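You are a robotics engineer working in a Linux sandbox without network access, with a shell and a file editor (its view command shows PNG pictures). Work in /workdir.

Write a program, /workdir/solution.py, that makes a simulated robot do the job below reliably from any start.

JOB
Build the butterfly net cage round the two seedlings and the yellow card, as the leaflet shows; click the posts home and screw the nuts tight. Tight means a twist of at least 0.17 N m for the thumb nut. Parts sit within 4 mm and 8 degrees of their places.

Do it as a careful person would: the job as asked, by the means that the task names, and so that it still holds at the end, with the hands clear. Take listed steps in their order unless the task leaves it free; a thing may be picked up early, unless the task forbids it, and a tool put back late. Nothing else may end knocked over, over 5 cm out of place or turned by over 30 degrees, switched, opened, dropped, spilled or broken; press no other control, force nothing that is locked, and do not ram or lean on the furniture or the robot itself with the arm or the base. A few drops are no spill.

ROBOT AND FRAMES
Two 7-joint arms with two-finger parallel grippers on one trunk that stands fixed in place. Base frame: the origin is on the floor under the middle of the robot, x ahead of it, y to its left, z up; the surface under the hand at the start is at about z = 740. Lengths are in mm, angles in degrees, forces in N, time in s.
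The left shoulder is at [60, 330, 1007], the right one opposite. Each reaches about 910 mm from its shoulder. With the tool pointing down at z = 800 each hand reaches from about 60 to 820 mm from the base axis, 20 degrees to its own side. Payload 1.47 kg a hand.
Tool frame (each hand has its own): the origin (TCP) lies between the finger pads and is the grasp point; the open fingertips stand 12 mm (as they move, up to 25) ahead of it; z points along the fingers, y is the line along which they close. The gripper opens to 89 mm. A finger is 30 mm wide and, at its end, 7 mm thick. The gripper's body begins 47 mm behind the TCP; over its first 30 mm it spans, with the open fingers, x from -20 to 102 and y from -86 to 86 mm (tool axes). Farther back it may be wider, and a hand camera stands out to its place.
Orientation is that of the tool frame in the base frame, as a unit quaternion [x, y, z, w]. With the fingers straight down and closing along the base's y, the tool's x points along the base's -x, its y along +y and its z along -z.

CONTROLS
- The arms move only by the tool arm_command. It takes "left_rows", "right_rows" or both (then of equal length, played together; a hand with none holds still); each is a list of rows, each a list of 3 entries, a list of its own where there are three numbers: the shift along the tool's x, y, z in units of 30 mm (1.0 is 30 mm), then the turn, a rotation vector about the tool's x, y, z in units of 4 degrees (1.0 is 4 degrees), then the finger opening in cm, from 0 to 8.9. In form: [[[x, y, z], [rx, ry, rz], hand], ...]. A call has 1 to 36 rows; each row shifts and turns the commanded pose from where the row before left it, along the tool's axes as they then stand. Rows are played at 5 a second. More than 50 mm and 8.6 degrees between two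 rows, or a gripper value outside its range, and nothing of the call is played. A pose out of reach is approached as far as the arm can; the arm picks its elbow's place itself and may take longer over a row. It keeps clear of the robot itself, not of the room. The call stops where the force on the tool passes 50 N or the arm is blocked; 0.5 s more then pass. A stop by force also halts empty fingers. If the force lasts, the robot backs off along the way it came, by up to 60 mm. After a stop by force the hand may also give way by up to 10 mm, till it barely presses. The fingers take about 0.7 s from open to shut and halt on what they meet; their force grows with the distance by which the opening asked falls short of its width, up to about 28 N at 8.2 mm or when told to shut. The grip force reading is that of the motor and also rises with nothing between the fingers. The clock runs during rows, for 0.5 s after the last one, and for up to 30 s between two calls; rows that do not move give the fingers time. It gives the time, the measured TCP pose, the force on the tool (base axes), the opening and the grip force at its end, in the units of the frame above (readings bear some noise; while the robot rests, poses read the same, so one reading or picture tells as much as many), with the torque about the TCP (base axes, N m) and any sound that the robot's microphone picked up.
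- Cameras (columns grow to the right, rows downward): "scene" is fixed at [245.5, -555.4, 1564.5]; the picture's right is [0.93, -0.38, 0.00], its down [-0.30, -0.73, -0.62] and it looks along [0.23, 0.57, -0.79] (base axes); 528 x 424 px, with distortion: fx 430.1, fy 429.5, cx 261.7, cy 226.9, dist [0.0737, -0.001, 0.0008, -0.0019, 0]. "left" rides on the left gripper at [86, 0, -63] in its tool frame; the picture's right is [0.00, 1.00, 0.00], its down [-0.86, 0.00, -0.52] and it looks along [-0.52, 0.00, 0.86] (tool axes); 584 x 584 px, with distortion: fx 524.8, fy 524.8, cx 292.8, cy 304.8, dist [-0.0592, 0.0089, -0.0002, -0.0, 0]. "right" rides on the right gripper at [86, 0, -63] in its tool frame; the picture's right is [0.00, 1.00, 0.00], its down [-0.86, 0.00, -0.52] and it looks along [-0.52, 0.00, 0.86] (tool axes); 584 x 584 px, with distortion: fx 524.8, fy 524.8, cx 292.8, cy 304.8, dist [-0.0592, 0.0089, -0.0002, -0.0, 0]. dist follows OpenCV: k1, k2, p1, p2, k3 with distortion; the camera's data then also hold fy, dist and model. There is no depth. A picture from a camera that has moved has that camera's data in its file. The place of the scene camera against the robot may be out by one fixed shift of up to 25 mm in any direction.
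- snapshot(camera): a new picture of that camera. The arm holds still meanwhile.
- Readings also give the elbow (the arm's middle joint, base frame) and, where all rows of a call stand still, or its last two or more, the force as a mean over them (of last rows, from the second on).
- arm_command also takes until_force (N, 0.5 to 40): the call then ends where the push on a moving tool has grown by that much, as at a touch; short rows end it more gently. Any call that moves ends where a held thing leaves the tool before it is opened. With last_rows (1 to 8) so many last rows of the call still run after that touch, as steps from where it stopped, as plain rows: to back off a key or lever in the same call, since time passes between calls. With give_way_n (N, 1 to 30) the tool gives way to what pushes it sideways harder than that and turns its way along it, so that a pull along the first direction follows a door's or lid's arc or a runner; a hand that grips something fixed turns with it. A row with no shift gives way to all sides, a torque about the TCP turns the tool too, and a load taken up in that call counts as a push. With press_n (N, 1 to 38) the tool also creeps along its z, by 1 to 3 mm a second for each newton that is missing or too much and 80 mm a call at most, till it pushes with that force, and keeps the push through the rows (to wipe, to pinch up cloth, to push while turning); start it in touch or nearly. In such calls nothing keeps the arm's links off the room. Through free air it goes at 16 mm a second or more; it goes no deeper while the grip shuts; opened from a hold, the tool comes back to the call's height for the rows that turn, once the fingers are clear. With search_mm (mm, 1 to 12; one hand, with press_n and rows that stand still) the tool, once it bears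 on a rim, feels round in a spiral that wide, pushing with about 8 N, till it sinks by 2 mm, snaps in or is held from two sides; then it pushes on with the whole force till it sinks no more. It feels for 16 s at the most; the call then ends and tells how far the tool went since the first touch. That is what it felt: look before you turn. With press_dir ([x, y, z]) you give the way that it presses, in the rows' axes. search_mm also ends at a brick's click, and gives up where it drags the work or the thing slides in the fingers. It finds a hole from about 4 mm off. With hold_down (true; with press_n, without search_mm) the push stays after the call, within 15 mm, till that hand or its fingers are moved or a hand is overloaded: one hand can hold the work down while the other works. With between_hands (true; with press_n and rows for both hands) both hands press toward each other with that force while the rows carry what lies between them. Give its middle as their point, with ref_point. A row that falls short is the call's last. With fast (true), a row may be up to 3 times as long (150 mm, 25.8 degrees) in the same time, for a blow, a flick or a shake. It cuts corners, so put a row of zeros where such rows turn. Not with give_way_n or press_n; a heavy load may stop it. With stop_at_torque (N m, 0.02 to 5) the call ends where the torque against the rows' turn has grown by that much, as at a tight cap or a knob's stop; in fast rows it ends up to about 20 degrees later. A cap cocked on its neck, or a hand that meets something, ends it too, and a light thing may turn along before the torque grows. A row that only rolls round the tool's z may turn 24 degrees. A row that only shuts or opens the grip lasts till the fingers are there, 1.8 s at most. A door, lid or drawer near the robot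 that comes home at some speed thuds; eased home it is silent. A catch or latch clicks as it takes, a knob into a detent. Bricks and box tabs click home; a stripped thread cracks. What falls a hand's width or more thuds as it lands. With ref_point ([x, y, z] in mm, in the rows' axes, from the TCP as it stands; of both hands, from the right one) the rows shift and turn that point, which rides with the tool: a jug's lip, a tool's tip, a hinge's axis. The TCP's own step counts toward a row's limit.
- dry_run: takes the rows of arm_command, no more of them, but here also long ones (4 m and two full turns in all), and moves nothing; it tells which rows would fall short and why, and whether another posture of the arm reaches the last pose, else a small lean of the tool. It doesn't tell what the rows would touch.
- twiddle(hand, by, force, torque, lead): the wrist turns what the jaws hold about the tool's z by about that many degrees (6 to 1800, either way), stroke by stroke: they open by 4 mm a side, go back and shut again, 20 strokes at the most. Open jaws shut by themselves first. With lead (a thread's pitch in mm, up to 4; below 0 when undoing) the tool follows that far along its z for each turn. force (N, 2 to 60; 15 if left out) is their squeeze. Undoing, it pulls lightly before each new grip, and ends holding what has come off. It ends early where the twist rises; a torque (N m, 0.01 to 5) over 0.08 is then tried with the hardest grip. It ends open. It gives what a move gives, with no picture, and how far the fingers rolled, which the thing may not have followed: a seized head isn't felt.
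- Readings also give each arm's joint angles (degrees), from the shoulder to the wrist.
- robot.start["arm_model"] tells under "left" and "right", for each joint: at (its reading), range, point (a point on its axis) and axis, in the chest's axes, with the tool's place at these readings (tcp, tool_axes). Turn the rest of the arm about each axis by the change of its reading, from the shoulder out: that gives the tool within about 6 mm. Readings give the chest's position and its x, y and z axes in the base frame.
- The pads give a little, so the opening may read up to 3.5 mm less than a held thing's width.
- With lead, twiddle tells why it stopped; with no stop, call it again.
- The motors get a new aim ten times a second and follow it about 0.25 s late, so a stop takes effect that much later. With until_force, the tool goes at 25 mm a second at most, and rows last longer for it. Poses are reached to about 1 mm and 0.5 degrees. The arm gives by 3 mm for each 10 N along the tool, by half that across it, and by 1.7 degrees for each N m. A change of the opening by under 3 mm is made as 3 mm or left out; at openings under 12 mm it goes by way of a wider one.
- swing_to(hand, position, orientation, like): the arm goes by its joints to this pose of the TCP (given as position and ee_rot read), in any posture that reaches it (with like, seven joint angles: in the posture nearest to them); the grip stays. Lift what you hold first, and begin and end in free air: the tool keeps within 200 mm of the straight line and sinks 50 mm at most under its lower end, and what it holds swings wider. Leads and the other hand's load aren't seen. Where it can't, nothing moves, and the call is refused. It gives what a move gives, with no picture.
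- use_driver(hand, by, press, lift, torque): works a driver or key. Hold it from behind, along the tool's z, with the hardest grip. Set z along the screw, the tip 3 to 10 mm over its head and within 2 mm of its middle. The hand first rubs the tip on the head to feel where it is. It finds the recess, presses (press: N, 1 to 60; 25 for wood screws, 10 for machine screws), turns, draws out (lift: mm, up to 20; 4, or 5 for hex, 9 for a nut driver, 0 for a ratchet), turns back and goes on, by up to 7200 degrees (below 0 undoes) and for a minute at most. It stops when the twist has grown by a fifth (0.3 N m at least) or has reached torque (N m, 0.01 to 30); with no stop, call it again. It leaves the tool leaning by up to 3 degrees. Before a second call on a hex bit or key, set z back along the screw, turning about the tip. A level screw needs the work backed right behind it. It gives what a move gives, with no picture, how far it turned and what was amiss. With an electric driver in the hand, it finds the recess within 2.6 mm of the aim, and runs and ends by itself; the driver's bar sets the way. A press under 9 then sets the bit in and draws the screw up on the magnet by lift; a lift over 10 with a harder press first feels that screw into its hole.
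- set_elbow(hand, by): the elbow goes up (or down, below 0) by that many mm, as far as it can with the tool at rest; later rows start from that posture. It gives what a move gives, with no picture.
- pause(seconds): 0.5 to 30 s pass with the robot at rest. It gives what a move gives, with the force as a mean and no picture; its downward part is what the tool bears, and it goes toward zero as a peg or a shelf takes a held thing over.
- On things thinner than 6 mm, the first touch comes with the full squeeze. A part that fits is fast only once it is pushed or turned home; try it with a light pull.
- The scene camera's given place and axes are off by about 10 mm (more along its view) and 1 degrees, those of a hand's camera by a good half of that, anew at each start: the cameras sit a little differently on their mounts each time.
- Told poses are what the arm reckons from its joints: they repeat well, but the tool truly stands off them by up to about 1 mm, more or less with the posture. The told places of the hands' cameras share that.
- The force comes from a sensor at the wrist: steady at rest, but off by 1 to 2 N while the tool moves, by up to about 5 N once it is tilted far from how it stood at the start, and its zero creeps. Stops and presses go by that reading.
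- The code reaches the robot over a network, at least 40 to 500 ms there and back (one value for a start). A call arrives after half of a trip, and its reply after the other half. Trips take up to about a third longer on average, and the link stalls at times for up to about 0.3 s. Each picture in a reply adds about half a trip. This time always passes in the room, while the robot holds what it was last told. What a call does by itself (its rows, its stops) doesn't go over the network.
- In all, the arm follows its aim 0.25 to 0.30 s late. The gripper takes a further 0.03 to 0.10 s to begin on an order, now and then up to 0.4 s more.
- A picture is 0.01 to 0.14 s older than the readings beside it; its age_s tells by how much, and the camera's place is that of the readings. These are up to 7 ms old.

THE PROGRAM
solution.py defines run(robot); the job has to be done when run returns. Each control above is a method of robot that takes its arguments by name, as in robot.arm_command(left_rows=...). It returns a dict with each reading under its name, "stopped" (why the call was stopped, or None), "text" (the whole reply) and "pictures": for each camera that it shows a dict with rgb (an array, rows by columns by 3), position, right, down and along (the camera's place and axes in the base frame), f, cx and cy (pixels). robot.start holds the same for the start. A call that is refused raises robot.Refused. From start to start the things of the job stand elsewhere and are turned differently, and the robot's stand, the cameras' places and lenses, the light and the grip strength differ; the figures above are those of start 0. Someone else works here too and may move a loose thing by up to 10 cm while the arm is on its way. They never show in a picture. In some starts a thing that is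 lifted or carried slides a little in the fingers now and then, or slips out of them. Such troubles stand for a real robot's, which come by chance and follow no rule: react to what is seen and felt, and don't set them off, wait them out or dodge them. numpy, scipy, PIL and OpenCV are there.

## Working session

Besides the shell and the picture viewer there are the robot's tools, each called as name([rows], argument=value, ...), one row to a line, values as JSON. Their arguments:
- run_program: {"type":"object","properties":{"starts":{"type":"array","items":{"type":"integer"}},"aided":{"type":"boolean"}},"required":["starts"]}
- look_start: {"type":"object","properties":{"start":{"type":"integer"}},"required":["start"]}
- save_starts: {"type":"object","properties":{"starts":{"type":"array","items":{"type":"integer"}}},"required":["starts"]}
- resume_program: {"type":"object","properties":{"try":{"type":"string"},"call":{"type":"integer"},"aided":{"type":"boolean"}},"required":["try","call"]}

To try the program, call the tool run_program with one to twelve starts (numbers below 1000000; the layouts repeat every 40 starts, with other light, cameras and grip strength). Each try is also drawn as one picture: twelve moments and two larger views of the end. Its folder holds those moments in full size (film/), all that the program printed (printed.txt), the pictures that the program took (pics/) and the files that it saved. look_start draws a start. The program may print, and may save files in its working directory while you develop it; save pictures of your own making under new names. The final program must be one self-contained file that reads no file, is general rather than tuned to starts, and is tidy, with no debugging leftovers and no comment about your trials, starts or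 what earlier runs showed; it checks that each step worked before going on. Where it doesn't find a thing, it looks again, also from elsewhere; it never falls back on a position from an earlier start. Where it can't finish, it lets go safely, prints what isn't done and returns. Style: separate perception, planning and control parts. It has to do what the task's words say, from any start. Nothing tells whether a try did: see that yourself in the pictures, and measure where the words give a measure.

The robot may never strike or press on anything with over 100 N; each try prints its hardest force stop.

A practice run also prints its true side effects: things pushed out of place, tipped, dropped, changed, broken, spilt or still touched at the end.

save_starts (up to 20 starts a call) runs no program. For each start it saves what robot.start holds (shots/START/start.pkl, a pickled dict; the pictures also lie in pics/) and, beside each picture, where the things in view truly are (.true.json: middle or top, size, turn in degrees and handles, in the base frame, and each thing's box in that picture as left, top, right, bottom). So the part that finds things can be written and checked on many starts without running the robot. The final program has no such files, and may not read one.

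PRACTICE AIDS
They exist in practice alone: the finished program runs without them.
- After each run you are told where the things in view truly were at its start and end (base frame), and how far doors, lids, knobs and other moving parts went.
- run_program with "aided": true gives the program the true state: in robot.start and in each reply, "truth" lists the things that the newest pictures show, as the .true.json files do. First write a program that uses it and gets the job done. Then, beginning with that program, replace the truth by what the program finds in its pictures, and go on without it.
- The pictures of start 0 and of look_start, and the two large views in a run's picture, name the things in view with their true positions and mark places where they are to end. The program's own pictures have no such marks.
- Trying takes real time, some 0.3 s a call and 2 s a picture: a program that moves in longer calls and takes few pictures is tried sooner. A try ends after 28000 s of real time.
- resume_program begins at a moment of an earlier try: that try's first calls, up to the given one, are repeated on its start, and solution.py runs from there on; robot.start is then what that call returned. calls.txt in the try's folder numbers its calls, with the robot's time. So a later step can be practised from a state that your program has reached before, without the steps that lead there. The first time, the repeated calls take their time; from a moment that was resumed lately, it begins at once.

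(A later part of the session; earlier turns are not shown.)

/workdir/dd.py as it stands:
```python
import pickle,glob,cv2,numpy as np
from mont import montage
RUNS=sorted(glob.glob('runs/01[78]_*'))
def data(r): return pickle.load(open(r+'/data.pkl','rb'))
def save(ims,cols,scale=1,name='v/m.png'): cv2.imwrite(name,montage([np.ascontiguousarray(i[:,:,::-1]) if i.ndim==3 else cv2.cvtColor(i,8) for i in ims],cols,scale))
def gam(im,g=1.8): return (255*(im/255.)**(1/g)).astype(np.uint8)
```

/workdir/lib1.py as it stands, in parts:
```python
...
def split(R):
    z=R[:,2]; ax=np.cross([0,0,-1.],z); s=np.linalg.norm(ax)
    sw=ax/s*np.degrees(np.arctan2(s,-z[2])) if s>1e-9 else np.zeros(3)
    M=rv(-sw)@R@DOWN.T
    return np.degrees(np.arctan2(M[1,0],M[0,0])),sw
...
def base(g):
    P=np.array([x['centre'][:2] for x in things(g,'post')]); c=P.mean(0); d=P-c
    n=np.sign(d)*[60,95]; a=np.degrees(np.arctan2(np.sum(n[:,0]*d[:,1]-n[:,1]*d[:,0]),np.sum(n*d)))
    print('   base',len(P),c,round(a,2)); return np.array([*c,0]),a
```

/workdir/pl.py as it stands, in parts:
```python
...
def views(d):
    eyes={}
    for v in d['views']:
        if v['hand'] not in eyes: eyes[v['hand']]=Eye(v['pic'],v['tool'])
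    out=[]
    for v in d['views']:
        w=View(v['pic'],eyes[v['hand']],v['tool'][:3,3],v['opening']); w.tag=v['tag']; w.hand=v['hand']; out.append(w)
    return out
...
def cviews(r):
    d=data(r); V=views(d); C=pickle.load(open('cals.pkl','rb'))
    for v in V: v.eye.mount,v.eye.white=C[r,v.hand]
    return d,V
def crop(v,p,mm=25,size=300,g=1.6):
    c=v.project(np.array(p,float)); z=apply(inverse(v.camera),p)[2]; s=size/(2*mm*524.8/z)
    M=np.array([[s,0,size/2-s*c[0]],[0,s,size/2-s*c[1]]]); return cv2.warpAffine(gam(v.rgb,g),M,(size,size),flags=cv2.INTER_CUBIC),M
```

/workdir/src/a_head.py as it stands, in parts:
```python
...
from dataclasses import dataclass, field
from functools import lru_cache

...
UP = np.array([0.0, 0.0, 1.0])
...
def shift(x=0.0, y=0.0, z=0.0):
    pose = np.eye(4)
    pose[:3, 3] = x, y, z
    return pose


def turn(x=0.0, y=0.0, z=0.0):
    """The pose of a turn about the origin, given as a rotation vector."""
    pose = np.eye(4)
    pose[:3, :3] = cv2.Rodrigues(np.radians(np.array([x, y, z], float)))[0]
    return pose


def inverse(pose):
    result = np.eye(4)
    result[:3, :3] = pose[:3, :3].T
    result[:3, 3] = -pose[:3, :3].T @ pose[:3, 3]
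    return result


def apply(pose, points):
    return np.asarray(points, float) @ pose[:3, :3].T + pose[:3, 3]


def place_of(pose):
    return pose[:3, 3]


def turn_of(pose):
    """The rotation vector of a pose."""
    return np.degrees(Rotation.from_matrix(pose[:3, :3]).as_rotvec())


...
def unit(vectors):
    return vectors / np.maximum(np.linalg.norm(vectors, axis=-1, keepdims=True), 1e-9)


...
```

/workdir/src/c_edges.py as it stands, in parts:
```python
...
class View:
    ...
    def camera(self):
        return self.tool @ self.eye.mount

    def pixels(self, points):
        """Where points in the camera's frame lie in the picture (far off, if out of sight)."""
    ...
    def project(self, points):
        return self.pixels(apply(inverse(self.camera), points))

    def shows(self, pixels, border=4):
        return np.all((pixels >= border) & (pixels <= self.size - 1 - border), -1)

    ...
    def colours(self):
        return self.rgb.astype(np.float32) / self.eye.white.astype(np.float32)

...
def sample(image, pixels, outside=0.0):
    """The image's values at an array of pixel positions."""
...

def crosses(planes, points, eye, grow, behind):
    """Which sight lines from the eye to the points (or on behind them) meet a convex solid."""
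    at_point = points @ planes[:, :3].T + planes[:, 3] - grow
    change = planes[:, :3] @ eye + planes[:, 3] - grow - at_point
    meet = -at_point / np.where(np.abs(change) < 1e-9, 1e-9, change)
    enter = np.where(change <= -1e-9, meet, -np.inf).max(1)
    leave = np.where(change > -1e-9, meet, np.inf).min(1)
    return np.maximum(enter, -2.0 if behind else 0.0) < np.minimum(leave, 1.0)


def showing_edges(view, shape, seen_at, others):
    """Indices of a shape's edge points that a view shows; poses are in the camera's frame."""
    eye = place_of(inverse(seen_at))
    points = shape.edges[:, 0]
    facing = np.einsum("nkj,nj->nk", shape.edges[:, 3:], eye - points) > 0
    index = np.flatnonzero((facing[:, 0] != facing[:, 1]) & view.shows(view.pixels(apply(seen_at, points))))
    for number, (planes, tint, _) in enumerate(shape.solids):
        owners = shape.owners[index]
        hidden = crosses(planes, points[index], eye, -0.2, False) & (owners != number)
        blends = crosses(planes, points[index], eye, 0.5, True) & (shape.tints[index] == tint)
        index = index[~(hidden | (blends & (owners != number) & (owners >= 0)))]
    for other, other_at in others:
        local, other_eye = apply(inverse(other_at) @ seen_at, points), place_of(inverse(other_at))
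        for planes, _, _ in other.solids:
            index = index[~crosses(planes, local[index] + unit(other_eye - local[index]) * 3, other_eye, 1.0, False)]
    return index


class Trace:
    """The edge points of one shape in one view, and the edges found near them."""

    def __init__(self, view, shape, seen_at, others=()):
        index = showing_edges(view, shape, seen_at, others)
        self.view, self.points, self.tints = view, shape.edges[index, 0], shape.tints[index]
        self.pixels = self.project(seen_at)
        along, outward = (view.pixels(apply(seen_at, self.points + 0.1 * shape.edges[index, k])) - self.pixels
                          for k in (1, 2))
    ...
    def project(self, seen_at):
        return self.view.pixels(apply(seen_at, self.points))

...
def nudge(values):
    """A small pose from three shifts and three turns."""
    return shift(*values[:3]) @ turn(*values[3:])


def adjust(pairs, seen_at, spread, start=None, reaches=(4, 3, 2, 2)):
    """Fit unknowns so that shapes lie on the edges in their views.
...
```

View /workdir/v/m.png

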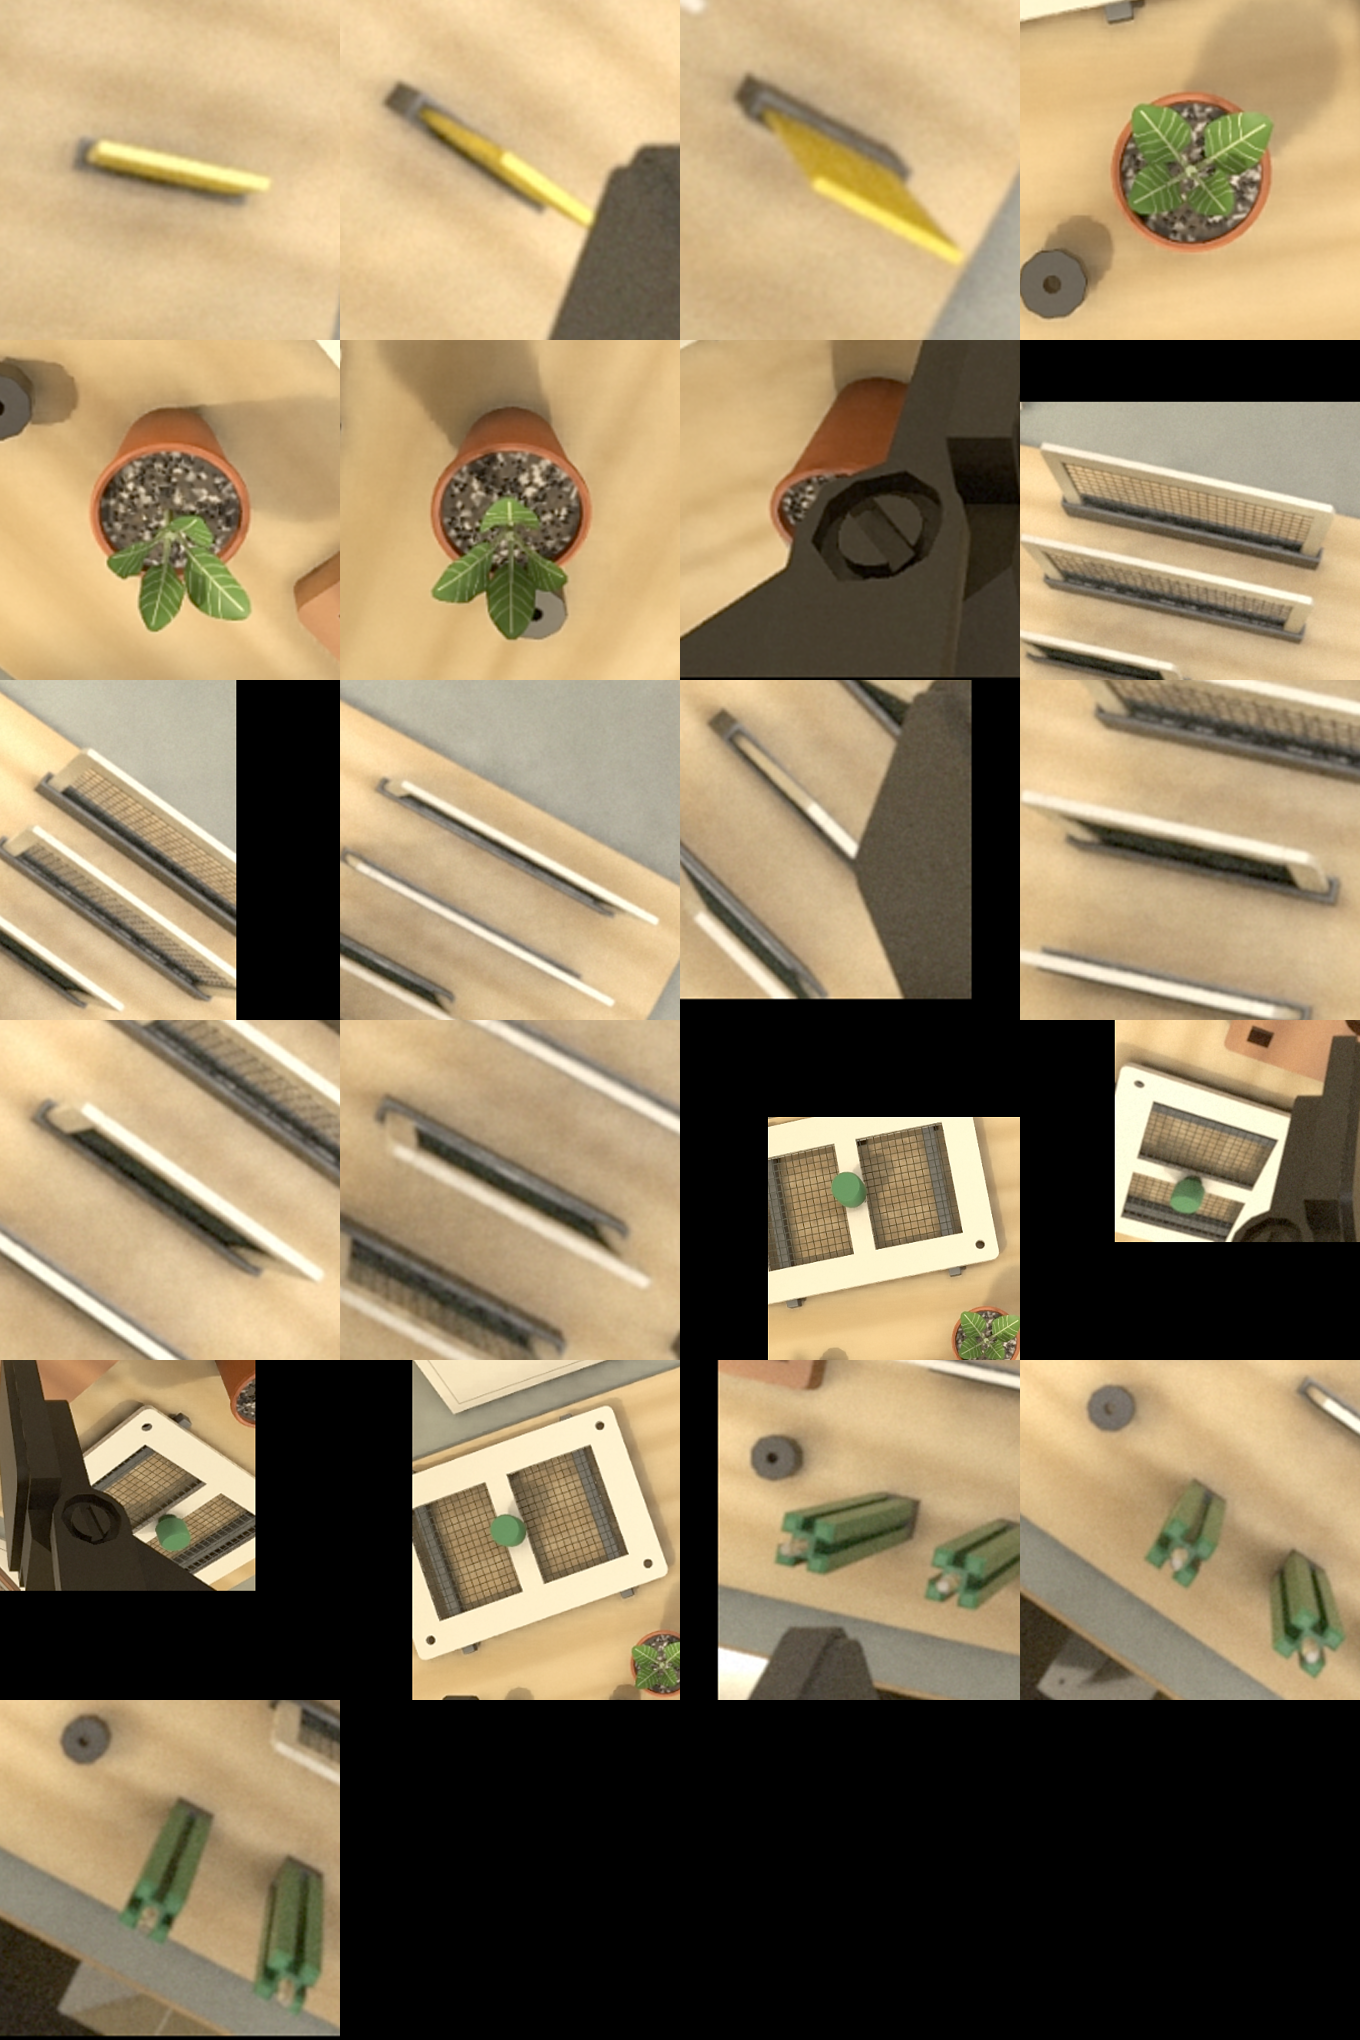

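```bash
cd /workdir; cat > src/b_kit.py <<'E'


# ======================================================================================
# The kit: shapes of the parts and of the hand, and the parts' seats on the base
# ======================================================================================

def oblong(length, width, x=0.0, y=0.0):
    return np.array([[1, 1], [-1, 1], [-1, -1], [1, -1]]) * [length / 2, width / 2] + [x, y]


def circle(diameter, x=0.0, y=0.0, sides=20):
    angles = np.arange(sides) * 2 * np.pi / sides
    return np.column_stack([np.cos(angles), np.sin(angles)]) * diameter / 2 + [x, y]


def level(ring, z):
    return np.column_stack([ring, np.full(len(ring), float(z))])


class Solid:
    """A convex prism or frustum along z. One without a tint is in the way, but hides nothing."""

    def __init__(self, ring, low, high, tint=None, top_ring=None):
        self.tint = tint
        self.bottom, self.top = level(ring, low), level(ring if top_ring is None else top_ring, high)
        self.corners = np.vstack([self.bottom, self.top])
        self.sides = unit(np.cross(np.roll(self.bottom, -1, 0) - self.bottom, self.top - self.bottom))
        self.planes = np.vstack([np.column_stack([self.sides, -np.sum(self.sides * self.bottom, 1)]),
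                                 [0, 0, 1, -high], [0, 0, -1, low]])

    def skin(self, spacing):
        """Points all over the surface."""
        def between(first, second):
            count = int(np.ceil(np.linalg.norm(first - second, axis=-1).max() / spacing)) + 1
            return np.linspace(first, second, count).reshape(-1, 3)

        faces = [between(*(between(ring[i - 1], ring[i]) for ring in (self.bottom, self.bottom)))
                 for i in range(0)]
        for i in range(len(self.sides)):
            count = int(np.ceil(max(np.linalg.norm(ring[i - 1] - ring[i])
                                    for ring in (self.bottom, self.top)) / spacing)) + 1
            low, high = (np.linspace(ring[i - 1], ring[i], count) for ring in (self.bottom, self.top))
            faces += [between(low, high), between(low, self.bottom.mean(0) + 0 * low),
                      between(high, self.top.mean(0) + 0 * high)]
        points = np.vstack(faces)
        return points[np.unique(np.round(points / (0.5 * spacing)), axis=0, return_index=True)[1]]


class Shape:
    """Solids, and edge points that can be found in pictures.

    An edge point shows when just one of its two faces looks at the camera. Its tint names the
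    mix of colours that is higher on the inner side of the edge.
    """

    def __init__(self, spacing=4.0):
        self.spacing = spacing
        self.solids = []
        self.edges = np.zeros((0, 5, 3))      # point, tangent, outward, first face, second face
        self.tints = np.zeros(0, dtype=object)
        self.owners = np.zeros(0, dtype=int)

    @cached_property
    def box(self):
        corners = np.vstack([solid.corners for solid in self.solids])
        low, high = corners.min(0), corners.max(0)
        return Solid(oblong(*(high - low)[:2], *(high + low)[:2] / 2), low[2], high[2])

    @cached_property
    def skin(self):
        return np.vstack([solid.skin(3.0 if np.ptp(solid.corners, axis=0).min() < 20 else 8.0)
                          for solid in self.solids])

    def add_edge(self, start, end, outward, tint, faces=(UP, -UP), owner=-1, trim=1.0):
        start, end = np.asarray(start, float), np.asarray(end, float)
        length = np.linalg.norm(end - start)
        count = max(1, int(round(length / self.spacing)))
        trim = min(trim, length / 4)
        tangent = (end - start) / length
        steps = trim + (np.arange(count) + 0.5) / count * (length - 2 * trim)
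        rows = [[start + step * tangent, tangent, outward, *faces] for step in steps]
        self.edges = np.concatenate([self.edges, np.array(rows, float)])
        self.tints = np.concatenate([self.tints, [tint] * count])
        self.owners = np.concatenate([self.owners, [owner] * count])

    def add_solid(self, ring, low, high, tint=None, top_ring=None, outline=""):
        """Outline says which of the solid's edges are looked for: sides, top, bottom."""
        solid = Solid(ring, low, high, tint, top_ring)
        for i, side in enumerate(solid.sides):
            j = (i + 1) % len(solid.sides)
            for name, start, end, other in (("sides", solid.bottom[j], solid.top[j], solid.sides[j]),
                                            ("top", solid.top[i], solid.top[j], UP),
                                            ("bottom", solid.bottom[i], solid.bottom[j], -UP)):
                if name in outline:
                    self.add_edge(start, end, side + other, tint, (side, other), len(self.solids))
        self.solids.append(solid)
        return self

    def add_patch(self, ring, z, tint, trim=1.0):
        """A hole or a spot of another colour on a level face."""
        points = level(ring, z)
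        for start, end in zip(points, np.roll(points, -1, 0)):
            self.add_edge(start, end, unit(np.cross(end - start, UP)), tint, trim=trim)
        return self


ALL_EDGES = "sides top bottom"
CORNERS = [(x, y) for x in (-95.0, 95.0) for y in (-60.0, 60.0)]
BASE_HEIGHT, BOARD_HEIGHT = 18.0, 10.0
SINK = 13.0                       # depth of the slot and the recesses
PEG, POST_BODY, STUD = 11.5, 100.0, 15.5
CARD_HEIGHT, POT_HEIGHT, PANEL_HEIGHT, ROOF_PLATE, KNOB_TOP, NUT_HEIGHT = 78.0, 42.0, 99.0, 4.0, 25.0, 15.0


def base_shape():
    """Origin in the middle of the top face, x along the long side. Parts have theirs at the foot."""
    shape = Shape(4.0).add_solid(oblong(230, 160), -BASE_HEIGHT, 0, "dark")
    top = level(oblong(230, 160), 0)
    for start, end in zip(top, np.roll(top, -1, 0)):
        side = unit(np.cross(end - start, UP))
        shape.add_edge(start, end, side, "dark", (UP, side), 0, trim=10)
        shape.add_edge(start, end, side, "light", (UP, 0.15 * UP - side), 0, trim=10)
    shape.spacing = 3.0
    for x, y in CORNERS:
        shape.add_patch(oblong(14.4, 14.4, x, y), 0, "dark")
    for x in (-47, 47):
        shape.add_patch(circle(40.7, x, sides=36), 0, "dark")
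    return shape.add_patch(oblong(3.9, 46), 0, "dark")


def card_shape():
    shape = Shape(3.0).add_solid(oblong(45, 3), 0, CARD_HEIGHT, "yellow", outline=ALL_EDGES)
    return shape


def seedling_shape():
    shape = Shape(3.0)
    shape.add_solid(circle(34, sides=36), 0, POT_HEIGHT - 3, "clay", circle(47, sides=36), "sides bottom")
    shape.add_solid(circle(50, sides=36), POT_HEIGHT - 3, POT_HEIGHT, "clay", outline="top bottom")
    return shape.add_solid(circle(30, sides=12), 60, 88, None, circle(58, sides=12))


def post_shape():
    shape = Shape(3.0).add_solid(oblong(13.6, 13.6), 0, PEG, "green", outline="sides bottom")
    shape.add_solid(oblong(11, 11), PEG, PEG + POST_BODY, "green")
    for x, y in oblong(13.8, 13.8):
        shape.add_solid(oblong(8.2, 8.2, x, y), PEG, PEG + POST_BODY, "green", outline=ALL_EDGES)
    return shape.add_solid(circle(6, sides=12), PEG + POST_BODY, PEG + POST_BODY + STUD, "dark")


def panel_shape(length):
    shape = Shape(4.0).add_solid(oblong(length, 4), 0, PANEL_HEIGHT, "white")
    for x in (-length / 2, length / 2):
        for y in (-1.0, 0.0, 1.0):
            shape.add_edge([x, y - 0.5, PANEL_HEIGHT], [x, y + 0.5, PANEL_HEIGHT], [np.sign(x), 0, 0], "white")
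    return shape.add_patch(oblong(length, 4), PANEL_HEIGHT, "white")


def roof_shape():
    shape = Shape(5.0).add_solid(oblong(218, 148), 0, ROOF_PLATE, "white")
    shape.add_patch(oblong(218, 148), ROOF_PLATE, "white", trim=8)
    for x in (-44.5, 44.5):
        shape.add_patch(oblong(71, 96, x), ROOF_PLATE, "dark")
    for x, y in CORNERS:
        shape.add_patch(circle(7.5, x, y, sides=10), ROOF_PLATE, "dark")
    return shape.add_solid(circle(25), KNOB_TOP - 12, KNOB_TOP, "green", outline="sides top")


def nut_shape():
    shape = Shape(2.0).add_solid(circle(14.6), 0, 4, "dark", outline="sides bottom")
    shape.add_solid(circle(24.5, sides=30), 4, NUT_HEIGHT, "dark", outline=ALL_EDGES)
    return shape.add_patch(circle(6.2, sides=12), NUT_HEIGHT, "dark")


def tip_depth(opening):
    """How far the fingertips stand ahead of the TCP."""
    return np.sqrt(55.0 ** 2 - (opening / 2 - 9) ** 2) - 29.6


def hand_shape(opening):
    return hand_shape_at(round(float(opening), 1))


@lru_cache(maxsize=None)
def hand_shape_at(opening):
    """The hand in the tool's frame; its edges are those of the fingers that its camera sees."""
    shape, tip = Shape(1.0), tip_depth(opening)
    for side in (1, -1):
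        def across(length, inner, outer):
            return oblong(length, outer - inner, 0, side * (opening + inner + outer) / 2)

        def point(x, y, z):
            return x, side * (opening / 2 + y), tip + z

        shape.add_solid(across(32, 0, 7), tip - 5, tip, "dark", across(24, 0, 7))
        shape.add_solid(across(32, 0, 7), tip - 48, tip - 5, "dark")
        shape.add_solid(across(15, 7, 15), tip - 48, tip - 9, "dark")
        shape.add_solid(across(36, -6, 43), tip - 72, tip - 42, "dark", across(32, -6, 22))
        shape.add_edge(point(15.45, 2, -2.2), point(15.45, 6.6, -2.2), UP, "dark", trim=0.5)
        shape.add_edge(point(15.95, 6.91, -6.66), point(15.95, 6.91, -17.66), (0, side, 0), "dark")
        shape.add_edge(point(5.5, 10.9, -9.31), point(5.5, 13.1, -9.31), UP, "dark", trim=0.5)
        shape.add_edge(point(7.23, 14.13, -14.66), point(7.23, 14.13, -32.66), (0, side, 0), "dark")
    shape.add_solid(oblong(36, 86 + opening), -77, -47)
    shape.add_solid(oblong(70, 94), -250, -47)
    shape.add_solid(oblong(70, 60, 68), -100, -47)
    return shape.add_solid(oblong(24, 60, -42), -125, -78)
E
python3 - <<'E'
import re
s=open('/workdir/src/a_head.py').read().replace('from functools import lru_cache','from functools import cached_property, lru_cache'); open('/workdir/src/a_head.py','w').write(s)
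s=open('/workdir/src/b_kit.py').read()
s=s.replace('''        faces = [between(*(between(ring[i - 1], ring[i]) for ring in (self.bottom, self.bottom)))
                 for i in range(0)]
''','''        faces = []
''')
open('/workdir/src/b_kit.py','w').write(s)
s=open('/workdir/src/c_edges.py').read()
a=s.index('    for number, (planes, tint, _)'); b=s.index('class Trace')
s=s[:a]+'''    for number, solid in enumerate(shape.solids):
        if solid.tint:
            owners = shape.owners[index]
            hidden = crosses(solid, points[index], eye, -0.2, False)
            blends = crosses(solid, points[index], eye, 0.5, True) & (shape.tints[index] == solid.tint)
            index = index[~((hidden | blends) & (owners != number) & (owners >= 0) | hidden & (owners < 0))]
    for other, other_at in others:
        other_eye = place_of(inverse(other_at))
        local = apply(inverse(other_at) @ seen_at, points)
        local += 3 * unit(other_eye - local)
        if crosses(other.box, local[index], other_eye, 1.0, False).any():
            for solid in other.solids:
                if solid.tint:
                    index = index[~crosses(solid, local[index], other_eye, 1.0, False)]
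    return index


'''+s[b:]
s=s.replace('def crosses(planes, points, eye, grow, behind):','def crosses(solid, points, eye, grow, behind):').replace('''convex solid."""
''','''solid."""
    planes = solid.planes
''')
open('/workdir/src/c_edges.py','w').write(s)
E
cat > t4.py <<'E'
from pl import *
d,V=cviews('runs/018_start48')
ims=[]
for o in (89,65,45,25,0):
    v=[v for v in V if abs(v.opening-o)<3][-1]
    im=gam(v.rgb,2).copy()
    for s in hand_shape(v.opening).solids:
        if s.tint: cv2.polylines(im,[cv2.convexHull(np.int32(v.pixels(apply(inverse(v.eye.mount),s.skin(4)))))],True,(0,255,255))
    ims.append(im[330:])
save(ims,2,1.2); print(len(hand_shape(30).skin),[len(f().skin) for f in (post_shape,roof_shape,nut_shape,seedling_shape)])
E
python3 t4.py
```

```text
5468 [2680, 17122, 478, 1410]
```

View /workdir/v/m.png

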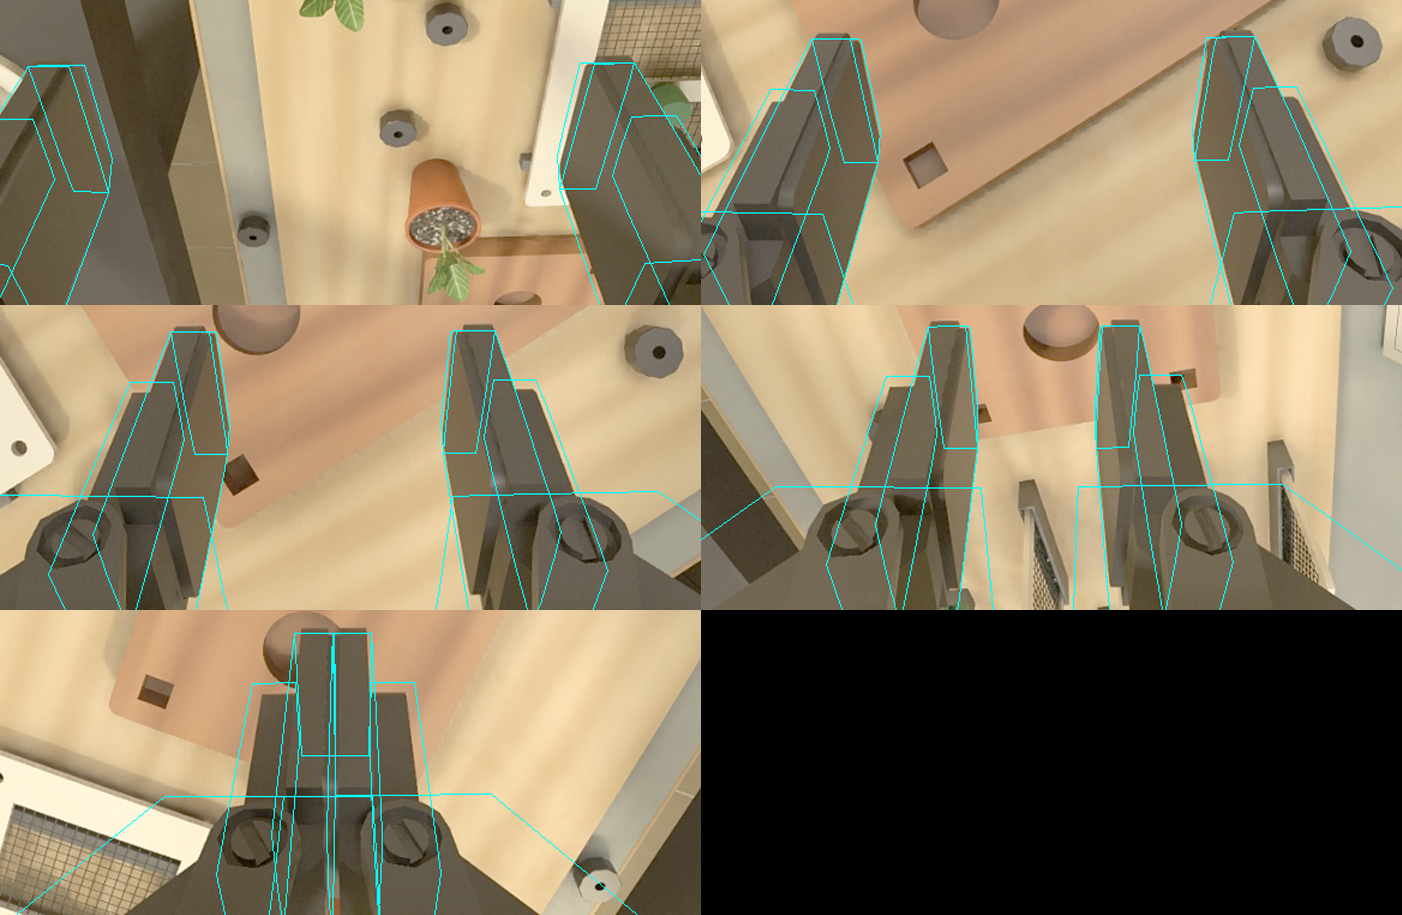

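```bash
cd /workdir; python3 - <<'E'
s=open('src/b_kit.py').read()
a=s.index('def hand_shape(opening)')
s=s[:a]+'''@lru_cache(maxsize=None)
def hand_shape(opening):
    """The hand in the tool's frame, at an opening in whole mm."""
    shape, tip = Shape(), tip_depth(opening)
    for side in (1, -1):
        def across(length, inner, outer):
            return oblong(length, outer - inner, 0, side * (opening + inner + outer) / 2)

        shape.add_solid(across(32, 0, 7), tip - 4, tip, "dark", across(26, 0, 7))
        shape.add_solid(across(32, 0, 7), tip - 48, tip - 4, "dark")
        shape.add_solid(across(15, 7, 15), tip - 48, tip - 9, "dark")
        shape.add_solid(across(36, 0, 43), tip - 72, tip - 42, "dark", across(32, 0, 20))
    shape.add_solid(oblong(36, 86 + opening), -77, -47)
    shape.add_solid(oblong(70, 94), -220, -47)
    shape.add_solid(oblong(70, 60, 68), -100, -47)
    return shape.add_solid(oblong(24, 60, -42), -125, -78)


def finger_outline(opening):
    """The edges of half-open fingers that the hand's own camera sees."""
    shape = Shape(1.0)
    for side in (1, -1):
        def point(x, y, z):
            return x, side * (opening / 2 + y), tip_depth(opening) + z

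        shape.add_edge(point(15.45, 2, -2.2), point(15.45, 6.6, -2.2), UP, "dark", trim=0.5)
        shape.add_edge(point(15.95, 6.91, -6.66), point(15.95, 6.91, -17.66), (0, side, 0), "dark")
        shape.add_edge(point(5.5, 10.9, -9.31), point(5.5, 13.1, -9.31), UP, "dark", trim=0.5)
        shape.add_edge(point(7.23, 14.13, -14.66), point(7.23, 14.13, -32.66), (0, side, 0), "dark")
    return shape
'''
open('src/b_kit.py','w').write(s)
E
cat > src/d_locate.py <<'E'


@dataclass
class Fit:
    """How well shapes lie on the edges in some views after they were moved."""
    move: np.ndarray
    matched: int
    looked_for: int

    @property
    def share(self):
        return self.matched / max(self.looked_for, 1)


def fit_shapes(members, views, frame, spread, others=(), reaches=(6, 4, 3, 2)):
    """Move (shape, pose) members as one onto their edges; spread is given in a frame's axes."""
    cameras = [inverse(view.camera) for view in views]
    pairs = []
    for view, camera in zip(views, cameras):
        around = [*members, *others, (hand_shape(round(view.opening)), view.tool)]
        around = [(shape, camera @ pose) for shape, pose in around]
        pairs += [(view, shape, around[:i] + around[i + 1:]) for i, (shape, _) in enumerate(members)]

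    def move(values):
        return frame @ nudge(values) @ inverse(frame)

    def seen_at(values):
        moved = move(values)
        return [camera @ moved @ pose for camera in cameras for _, pose in members]

    values, traces, misses = adjust(pairs, seen_at, spread, reaches=reaches)
    result = Fit(move(values), int(np.sum(np.abs(misses) < 1.2)), len(misses))
    result.traces, result.misses, result.seen = traces, misses, seen_at(values)
    return result


def calibrate(views, base):
    """Find a camera's true place on its hand from views of the base and of the fingers."""
    eye, shape = views[0].eye, base_shape()
    close = [view for view in views if 20 < view.opening < 70]

    def seen_at(values):
        mount, moved = eye.told_mount @ nudge(values[:6]), base @ nudge(values[6:12])
        cameras = [view.tool @ nudge(error) @ mount for view, error in zip(views, values[12:].reshape(-1, 6))]
        return [inverse(camera) @ moved for camera in cameras] + [inverse(mount)] * (len(pairs) - len(views))

    spread = [10, 10, 20, 1, 1, 1, 10, 10, 10, 0.05, 0.05, 3]
    pairs = [(view, shape, [(hand_shape(round(view.opening)), inverse(eye.mount))]) for view in views]
    values, _, _ = adjust(pairs, seen_at, spread + [0] * 6 * len(views), reaches=(24, 16, 10, 6, 4))
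    pairs += [(view, finger_outline(view.opening), []) for view in close]
    spread += [0.7, 0.7, 0.7, 0.05, 0.05, 0.05] * len(views)
    values, traces, misses = adjust(pairs, seen_at, spread, values, reaches=(14, 9, 6, 4, 3, 2))
    shares = [np.mean(np.abs(part) < 1) for part in np.split(misses, np.cumsum([len(t.points) for t in traces]))[:-1]]
    return eye.told_mount @ nudge(values[:6]), base @ nudge(values[6:12]), shares
E
cat > t5.py <<'E'
from pl import *
import time
out={}
for r in RUNS:
    d,W=cviews(r); B=shift(*d['base'])@turn(z=90)
    for h in ('left','right'):
        V=[v for v in W if v.hand==h and v.tag=='cal']; e=V[0].eye; old=e.mount; e.mount=e.told_mount
        t=time.time(); m,b,sh=calibrate(V,B); D=inverse(old)@m; out[r,h]=(m,e.white)
        print(r[-2:],h[0],D[:3,3],turn_of(D),b[:3,3]-B[:3,3],np.array(sh),round(time.time()-t,1))
pickle.dump(out,open('cals.pkl','wb'))
E
python3 t5.py
```

```text
69 l [ 1.6  -1.77 -7.18] [-0.04  0.06 -0.83] [-0.19 -3.07  7.11] [0.93 0.98 0.96 0.64] 0.2
69 r [-0.34  0.28  0.54] [ 0.09 -0.   -0.03] [ 0.28 -0.39 -0.82] [0.94 0.97 0.89 1.  ] 0.2
48 l [0.05 0.12 0.13] [ 0.06 -0.04  0.11] [-0.17  0.07 -0.42] [0.82 0.81 0.75 1.  ] 0.2
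48 r [-0.25  0.08  0.29] [-0.01  0.03 -0.07] [ 0.07  0.48 -0.17] [0.77 0.82 0.8  0.93] 0.2
49 l [-0.94 -0.93  2.72] [-0.02 -0.03  0.35] [-0.46  0.06 -0.96] [0.84 0.85 0.84 0.99] 0.1
49 r [-0.54  0.47 -1.53] [0.03 0.   0.13] [0.29 0.45 0.08] [0.87 0.95 0.83 0.89] 0.1
50 l [-0.22  0.56 -0.36] [ 0.05 -0.01  0.1 ] [-0.03  0.13 -0.23] [0.81 0.89 0.86 0.99] 0.2
50 r [0.15 0.13 2.19] [0.03 0.02 0.02] [0.33 0.38 0.53] [0.91 0.96 0.89 0.99] 0.2
52 l [-0.09  0.17  1.12] [ 0.02 -0.06  0.5 ] [ 0.17  0.43 -0.79] [0.85 0.89 0.88 0.99] 0.1
52 r [-0.78  0.28  0.21] [ 0.01  0.04 -0.23] [-0.06  0.3  -0.48] [0.86 0.94 0.84 1.  ] 0.2
53 l [-1.07  0.12  1.34] [ 0.01 -0.02  0.4 ] [ 0.19  0.24 -0.69] [0.82 0.87 0.78 1.  ] 0.2
53 r [0.21 0.27 0.67] [0.03 0.01 0.03] [0.26 0.44 0.2 ] [0.84 0.87 0.83 1.  ] 0.2
66 l [0.1  0.23 0.86] [ 0.03 -0.03  0.1 ] [-0.09  0.77 -1.3 ] [0.82 0.84 0.73 1.  ] 0.2
66 r [-0.32  0.08  0.41] [-0.09  0.05 -0.05] [0.78 0.5  0.59] [0.77 0.81 0.79 1.  ] 0.2
67 l [ 0.4   0.13 -1.56] [ 0.03  0.02 -0.16] [ 0.39  1.3  -0.4 ] [0.78 0.83 0.77 1.  ] 0.2
67 r [-1.16  0.67 -2.79] [ 0.03  0.02 -0.12] [-0.15  0.49  0.38] [0.82 0.9  0.83 1.  ] 0.2
70 l [0.1  0.22 0.31] [ 0.05 -0.02  0.15] [ 0.17  0.18 -0.61] [0.77 0.76 0.68 1.  ] 0.2
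70 r [-0.21 -0.06  0.53] [-0.06  0.05 -0.01] [ 0.16  0.54 -0.22] [0.77 0.77 0.78 1.  ] 0.2
76 l [ 1.43  0.68 -2.53] [ 0.04  0.   -0.24] [ 0.2  -0.51 -0.34] [0.86 0.91 0.94 1.  ] 0.2
76 r [-0.33  0.16  0.79] [ 0.02  0.03 -0.14] [ 0.09 -0.68 -0.75] [0.9  0.97 0.88 1.  ] 0.2
78 l [ 0.05 -0.01  0.74] [-0.01 -0.07  0.06] [-0.28  0.58 -1.56] [0.89 0.94 0.9  0.96] 0.2
78 r [-0.33  0.15 -0.07] [ 0.11 -0.05 -0.13] [-0.37  0.37 -0.36] [0.87 0.9  0.79 1.  ] 0.2
```

```bash
cd /workdir; python3 - <<'E'
s=open('src/d_locate.py').read()
a=s.index('def calibrate')
s=s[:a]+'''def calibrate(views, base):
    """Find a camera's true place on its hand from views of its fingers and of the base.

    Returns the place, the base's pose and the share of the edges that agree with them.
    """
    eye = views[0].eye
    fingers = [(view, finger_outline(view.opening), []) for view in views if 20 < view.opening < 70]

    def fingers_at(values):
        return [inverse(eye.told_mount @ nudge(values[:6]))] * len(fingers)

    def all_at(values):
        mount, moved = eye.told_mount @ nudge(values[:6]), base @ nudge(values[6:12])
        cameras = [view.tool @ nudge(error) @ mount for view, error in zip(views, values[12:].reshape(-1, 6))]
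        return fingers_at(values) + [inverse(camera) @ moved for camera in cameras]

    tries = [adjust(fingers, fingers_at, [10, 10, 20, 0, 0, 1], [x, y, z, 0, 0, 0], (24, 16, 10, 6, 3))
             for x in (-4, 4) for y in (-4, 4) for z in (-12, 0, 12)]
    values = max(tries, key=lambda result: np.sum(np.abs(result[2]) < 1))[0]
    mount = eye.told_mount @ nudge(values)
    pairs = fingers + [(view, base_shape(), [(hand_shape(round(view.opening)), inverse(mount))]) for view in views]
    spread = [10, 10, 20, 1, 1, 1, 10, 10, 10, 0.05, 0.05, 3] + [0.7, 0.7, 0.7, 0.05, 0.05, 0.05] * len(views)
    start = np.concatenate([values, np.zeros(len(spread) - 6)])
    values, traces, misses = adjust(pairs, all_at, spread, start, (20, 14, 9, 6, 4, 3, 2))
    ends = np.cumsum([len(trace.points) for trace in traces])[:-1]
    share = min(np.mean(np.abs(part) < 1) for part in np.split(misses, ends))
    return eye.told_mount @ nudge(values[:6]), base @ nudge(values[6:12]), share
'''
open('src/d_locate.py','w').write(s)
E
sed -i 's/B=shift(\*d\[.base.\])@turn(z=90)/B=shift(*d["base"])@turn(z=90); B0=shift(5,-4,6)@B@turn(z=1.5)/; s/calibrate(V,B)/calibrate(V,B0)/' t5.py; python3 t5.py
cat > t6.py <<'E'
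from pl import *
st={}
for r in RUNS:
    d,V=cviews(r); bx,by,_=d['base']
    pts={'board':[(bx-170,by-150+k*40,750) for k in range(8)],'table':[(bx+k*30,by-470,740) for k in range(-3,3)],'floor':[(bx-330,by+k*30,740) for k in range(6,12)],'base':[(bx+35,by+k*10,768) for k in range(-3,3)]}
    for t in d['things']:
        c=np.array(t['centre'],float); top=t['foot_top_z'][1]; n=t['name']
        if 'nut' in n and t['tilt']==0: pts.setdefault('nut',[]).extend([(c[0]+a,c[1]+b,top) for a,b in ((7,0),(0,7),(-7,0))])
        if 'nut' in n and t['tilt']>40: pts.setdefault('nut2',[]).extend([(c[0],c[1],c[2]+5)])
        if 'post' in n: pts.setdefault('post',[]).extend([(c[0]+a,c[1]+b,top-15.5) for a,b in ((7,7),(-7,-7))]); pts.setdefault('postside',[]).append((c[0]+7,c[1]+7,800))
        if 'panel' in n: pts.setdefault('panel',[]).extend([(c[0],c[1]+b,top) for b in (-30,0,30)])
        if 'card' in n: pts.setdefault('card',[]).extend([(c[0],c[1]+b,top) for b in (-10,0,10)]); pts.setdefault('cardside',[]).append((c[0],c[1],800))
        if 'roof' in n: pts.setdefault('roof',[]).extend([(c[0]+60,c[1]+b,762) for b in (-30,0,30)]); pts.setdefault('knob',[]).append((c[0],c[1],783))
        if 'seed' in n and t['tilt']==0: pts.setdefault('rim',[]).extend([(c[0]+23.7*np.cos(a),c[1]+23.7*np.sin(a),792) for a in range(6)])
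        if 'seed' in n and t['tilt']>50: a=np.radians(t['yaw']); pts.setdefault('lying',[]).append((c[0]+10,c[1]-20,775))
    for v in V:
        if v.tag not in('survey','overview'): continue
        for k,p in pts.items():
            px=v.project(np.array(p,float)); ok=v.shows(px)&(px[:,1]<400)
            if ok.any(): st.setdefault(k,[]).append(np.median(sample(v.colours(),px[ok]),0))
for k,c in st.items():
    c=np.array(c); r,g,b=c.T; q=lambda x:np.percentile(x,[3,15,50,85,97]).round(2)
    print('%-8s'%k,len(c),'g',q(g),'b',q(b),'g/r',q(g/r),'b/g',q(b/g))
E
python3 t6.py
```

```text
69 l [-1.73  1.75  7.93] [ 0.05 -0.14  0.88] [ 0.37  0.33 -0.55] 0.9342105263157895 0.2
69 r [-0.01  0.   -0.  ] [ 0.  0. -0.] [ 0.3  -0.4  -0.81] 0.8930817610062893 0.2
48 l [-0.    0.01 -0.01] [ 0.01  0.   -0.  ] [-0.14  0.05 -0.41] 0.7540453074433657 0.2
48 r [-0.01  0.   -0.  ] [ 0.  0. -0.] [ 0.09  0.48 -0.16] 0.7684210526315789 0.2
49 l [ 0.    0.01 -0.  ] [ 0.01 -0.   -0.  ] [-0.42  0.04 -0.94] 0.8447368421052631 0.2
49 r [-0.01  0.   -0.  ] [ 0.  0. -0.] [0.31 0.44 0.09] 0.832807570977918 0.2
50 l [ 0.    0.02 -0.01] [ 0.01 -0.   -0.  ] [ 0.02  0.1  -0.21] 0.8052631578947368 0.2
50 r [-0.02  0.01 -0.01] [ 0.01  0.01 -0.  ] [0.38 0.37 0.55] 0.886435331230284 0.2
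52 l [-0.    0.01 -0.01] [ 0.01 -0.   -0.  ] [ 0.2   0.41 -0.78] 0.8473684210526315 0.2
52 r [-0. -0. -0.] [-0.  0. -0.] [-0.05  0.29 -0.46] 0.84472049689441 0.2
53 l [-0.01 -0.    0.  ] [-0.  0. -0.] [ 0.19  0.23 -0.68] 0.7924528301886793 0.2
53 r [-0.01  0.   -0.  ] [ 0.  0. -0.] [0.29 0.44 0.21] 0.8368421052631579 0.2
66 l [ 0.01  0.01 -0.01] [ 0.01 -0.   -0.  ] [-0.05  0.76 -1.28] 0.7304075235109718 0.2
66 r [-0.01  0.   -0.  ] [ 0.  0. -0.] [0.8  0.48 0.6 ] 0.7657894736842106 0.2
67 l [ 0.    0.01 -0.  ] [ 0.01 -0.   -0.  ] [ 0.43  1.29 -0.38] 0.7689873417721519 0.2
67 r [-0.01 -0.   -0.  ] [-0.    0.01 -0.  ] [-0.13  0.46  0.39] 0.8157894736842105 0.2
70 l [ 0.01  0.01 -0.01] [ 0.01 -0.   -0.  ] [ 0.21  0.17 -0.59] 0.6822429906542056 0.2
70 r [-0.02  0.01 -0.01] [ 0.01  0.01 -0.  ] [ 0.22  0.53 -0.19] 0.7710526315789473 0.2
76 l [ 0.    0.01 -0.  ] [ 0.01 -0.   -0.  ] [ 0.23 -0.52 -0.32] 0.8578947368421053 0.2
76 r [-0. -0.  0.] [-0.  0. -0.] [ 0.09 -0.69 -0.74] 0.8792569659442725 0.2
78 l [ 0.    0.01 -0.01] [ 0. -0. -0.] [-0.25  0.57 -1.54] 0.8921052631578947 0.2
78 r [-0.02  0.01 -0.01] [ 0.01  0.01 -0.  ] [-0.32  0.36 -0.34] 0.7943037974683544 0.2
board    44 g [0.71 0.8  0.91 1.06 1.12] b [0.73 0.81 0.93 1.06 1.11] g/r [0.98 0.99 1.01 1.04 1.1 ] b/g [0.98 0.99 1.02 1.05 1.06]
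base     48 g [0.62 0.64 0.69 0.72 0.76] b [0.62 0.65 0.7  0.75 0.78] g/r [0.81 0.82 0.84 0.85 0.85] b/g [0.98 1.   1.03 1.06 1.07]
rim      44 g [0.35 0.41 0.47 0.54 0.58] b [0.23 0.33 0.4  0.46 0.56] g/r [0.57 0.67 0.73 0.81 0.85] b/g [0.64 0.75 0.85 0.94 0.97]
panel    37 g [1.12 1.24 1.4  1.68 1.84] b [1.65 1.74 1.97 2.28 2.52] g/r [1.16 1.18 1.2  1.23 1.27] b/g [1.32 1.37 1.4  1.51 1.55]
roof     51 g [1.13 1.17 1.3  1.43 1.51] b [1.49 1.56 1.67 1.85 1.96] g/r [1.14 1.15 1.17 1.18 1.2 ] b/g [1.26 1.28 1.3  1.34 1.36]
knob     49 g [0.57 0.6  0.66 0.71 0.79] b [0.51 0.55 0.62 0.71 0.8 ] g/r [1.7  1.81 2.   2.14 2.17] b/g [0.86 0.88 0.91 1.03 1.06]
table    13 g [0.79 0.79 0.86 0.94 1.02] b [1.09 1.12 1.18 1.3  1.36] g/r [1.17 1.19 1.22 1.23 1.24] b/g [1.31 1.34 1.37 1.41 1.43]
postside 21 g [0.21 0.26 0.44 0.51 0.55] b [0.09 0.2  0.38 0.46 0.47] g/r [1.22 1.24 1.32 1.44 1.66] b/g [0.45 0.71 0.82 0.88 0.91]
card     18 g [1.12 1.24 1.43 1.64 1.77] b [0.89 1.02 1.23 1.5  1.66] g/r [1.06 1.1  1.15 1.23 1.27] b/g [0.58 0.68 0.86 1.07 1.36]
cardside 18 g [0.9  1.01 1.09 1.28 1.35] b [0.34 0.48 0.67 1.09 1.28] g/r [1.01 1.03 1.06 1.15 1.19] b/g [0.3  0.39 0.62 0.88 1.13]
nut      40 g [0.24 0.27 0.35 0.42 0.49] b [0.3  0.35 0.5  0.57 0.69] g/r [1.06 1.09 1.15 1.17 1.2 ] b/g [1.21 1.27 1.36 1.43 1.46]
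post     10 g [0.59 0.59 0.67 0.75 0.84] b [0.59 0.59 0.68 0.82 0.95] g/r [1.68 1.77 1.83 1.96 2.01] b/g [0.98 0.99 1.01 1.1  1.13]
nut2     8 g [0.16 0.17 0.25 0.37 0.41] b [0.19 0.19 0.3  0.48 0.54] g/r [1.05 1.06 1.13 1.16 1.21] b/g [1.1  1.12 1.17 1.31 1.31]
lying    4 g [0.3  0.3  0.35 0.41 0.42] b [0.19 0.19 0.26 0.33 0.34] g/r [0.55 0.56 0.58 0.6  0.6 ] b/g [0.62 0.62 0.72 0.8  0.8 ]
floor    1 g [1.12 1.12 1.12 1.12 1.12] b [1.49 1.49 1.49 1.49 1.49] g/r [1.2 1.2 1.2 1.2 1.2] b/g [1.32 1.32 1.32 1.32 1.32]
```

```bash
cd /workdir; cat > t7.py <<'E'
from pl import *
SH={'card':card_shape(),'seedling':seedling_shape(),'post':post_shape(),'short':panel_shape(108),'long':panel_shape(178),'roof':roof_shape(),'nut':nut_shape()}
HO={'card':Solid(oblong(53,11),0,22),'post':Solid(oblong(22,22),-1,10),'short':Solid(oblong(116,12),0,22),'long':Solid(oblong(186,12),0,22),'roof':Solid(oblong(12,172,75),-8,0)}
ims=[]
r=sys.argv[1]; d,V=cviews(r); done=set()
for t in d['things']:
    k=[k for k in SH if k in t['name']]
    if not k or t['tilt']>0 or k[0] in done or k[0] not in sys.argv[2:]: continue
    k=k[0]; done.add(k); P=shift(*t['centre'][:2],t['foot_top_z'][0])@turn(z=t['yaw']); c=np.array(t['centre'],float)
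    vs=[v for v in V if v.shows(v.project(c),60) and v.project(c)[1]<420]; vs.sort(key=lambda v:apply(inverse(v.camera),c)[2]); vs=vs[:3]
    for v in vs:
        f=fit_shapes([(SH[k],P)],[v],shift(*c),[2,2,0,0,0,2])
        im,M=crop(v,c,mm=max(t['size'])*.6,size=460,g=1.3)
        T=f.traces[0]
        for p,e in zip(T.project(f.seen[0]),f.misses): cv2.circle(im,tuple(np.int32((M@[*p,1])*16)),24,(0,0,255) if abs(e)<1.2 else (255,0,255),-1,cv2.LINE_AA,4)
        if k in HO:
            for ring in (HO[k].top,HO[k].bottom): cv2.polylines(im,[np.int32([M@[*p,1] for p in v.project(apply(f.move@P,ring))])],True,(0,255,255),1,cv2.LINE_AA)
        ims.append(im); print(k,(f.move@P)[:3,3]-P[:3,3],f.share)
save(ims,3)
E
python3 t7.py runs/018_start66 card post short roof
```

```text
card [-0.17  1.75  0.  ] 0.8214285714285714
card [0.47 0.48 0.  ] 0.8571428571428571
short [ 0.38 -1.16  0.  ] 1.0
short [ 0.02 -1.17  0.  ] 0.967741935483871
short [ 0.31 -1.26  0.  ] 0.8709677419354839
roof [-0.53  0.17  0.  ] 0.8995433789954338
roof [-0.08  0.33  0.  ] 0.8264840182648402
roof [-0.5   0.32  0.  ] 0.8776758409785933
post [0.51 1.15 0.  ] 0.9230769230769231
post [ 0.5  -0.44  0.  ] 0.8717948717948718
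```

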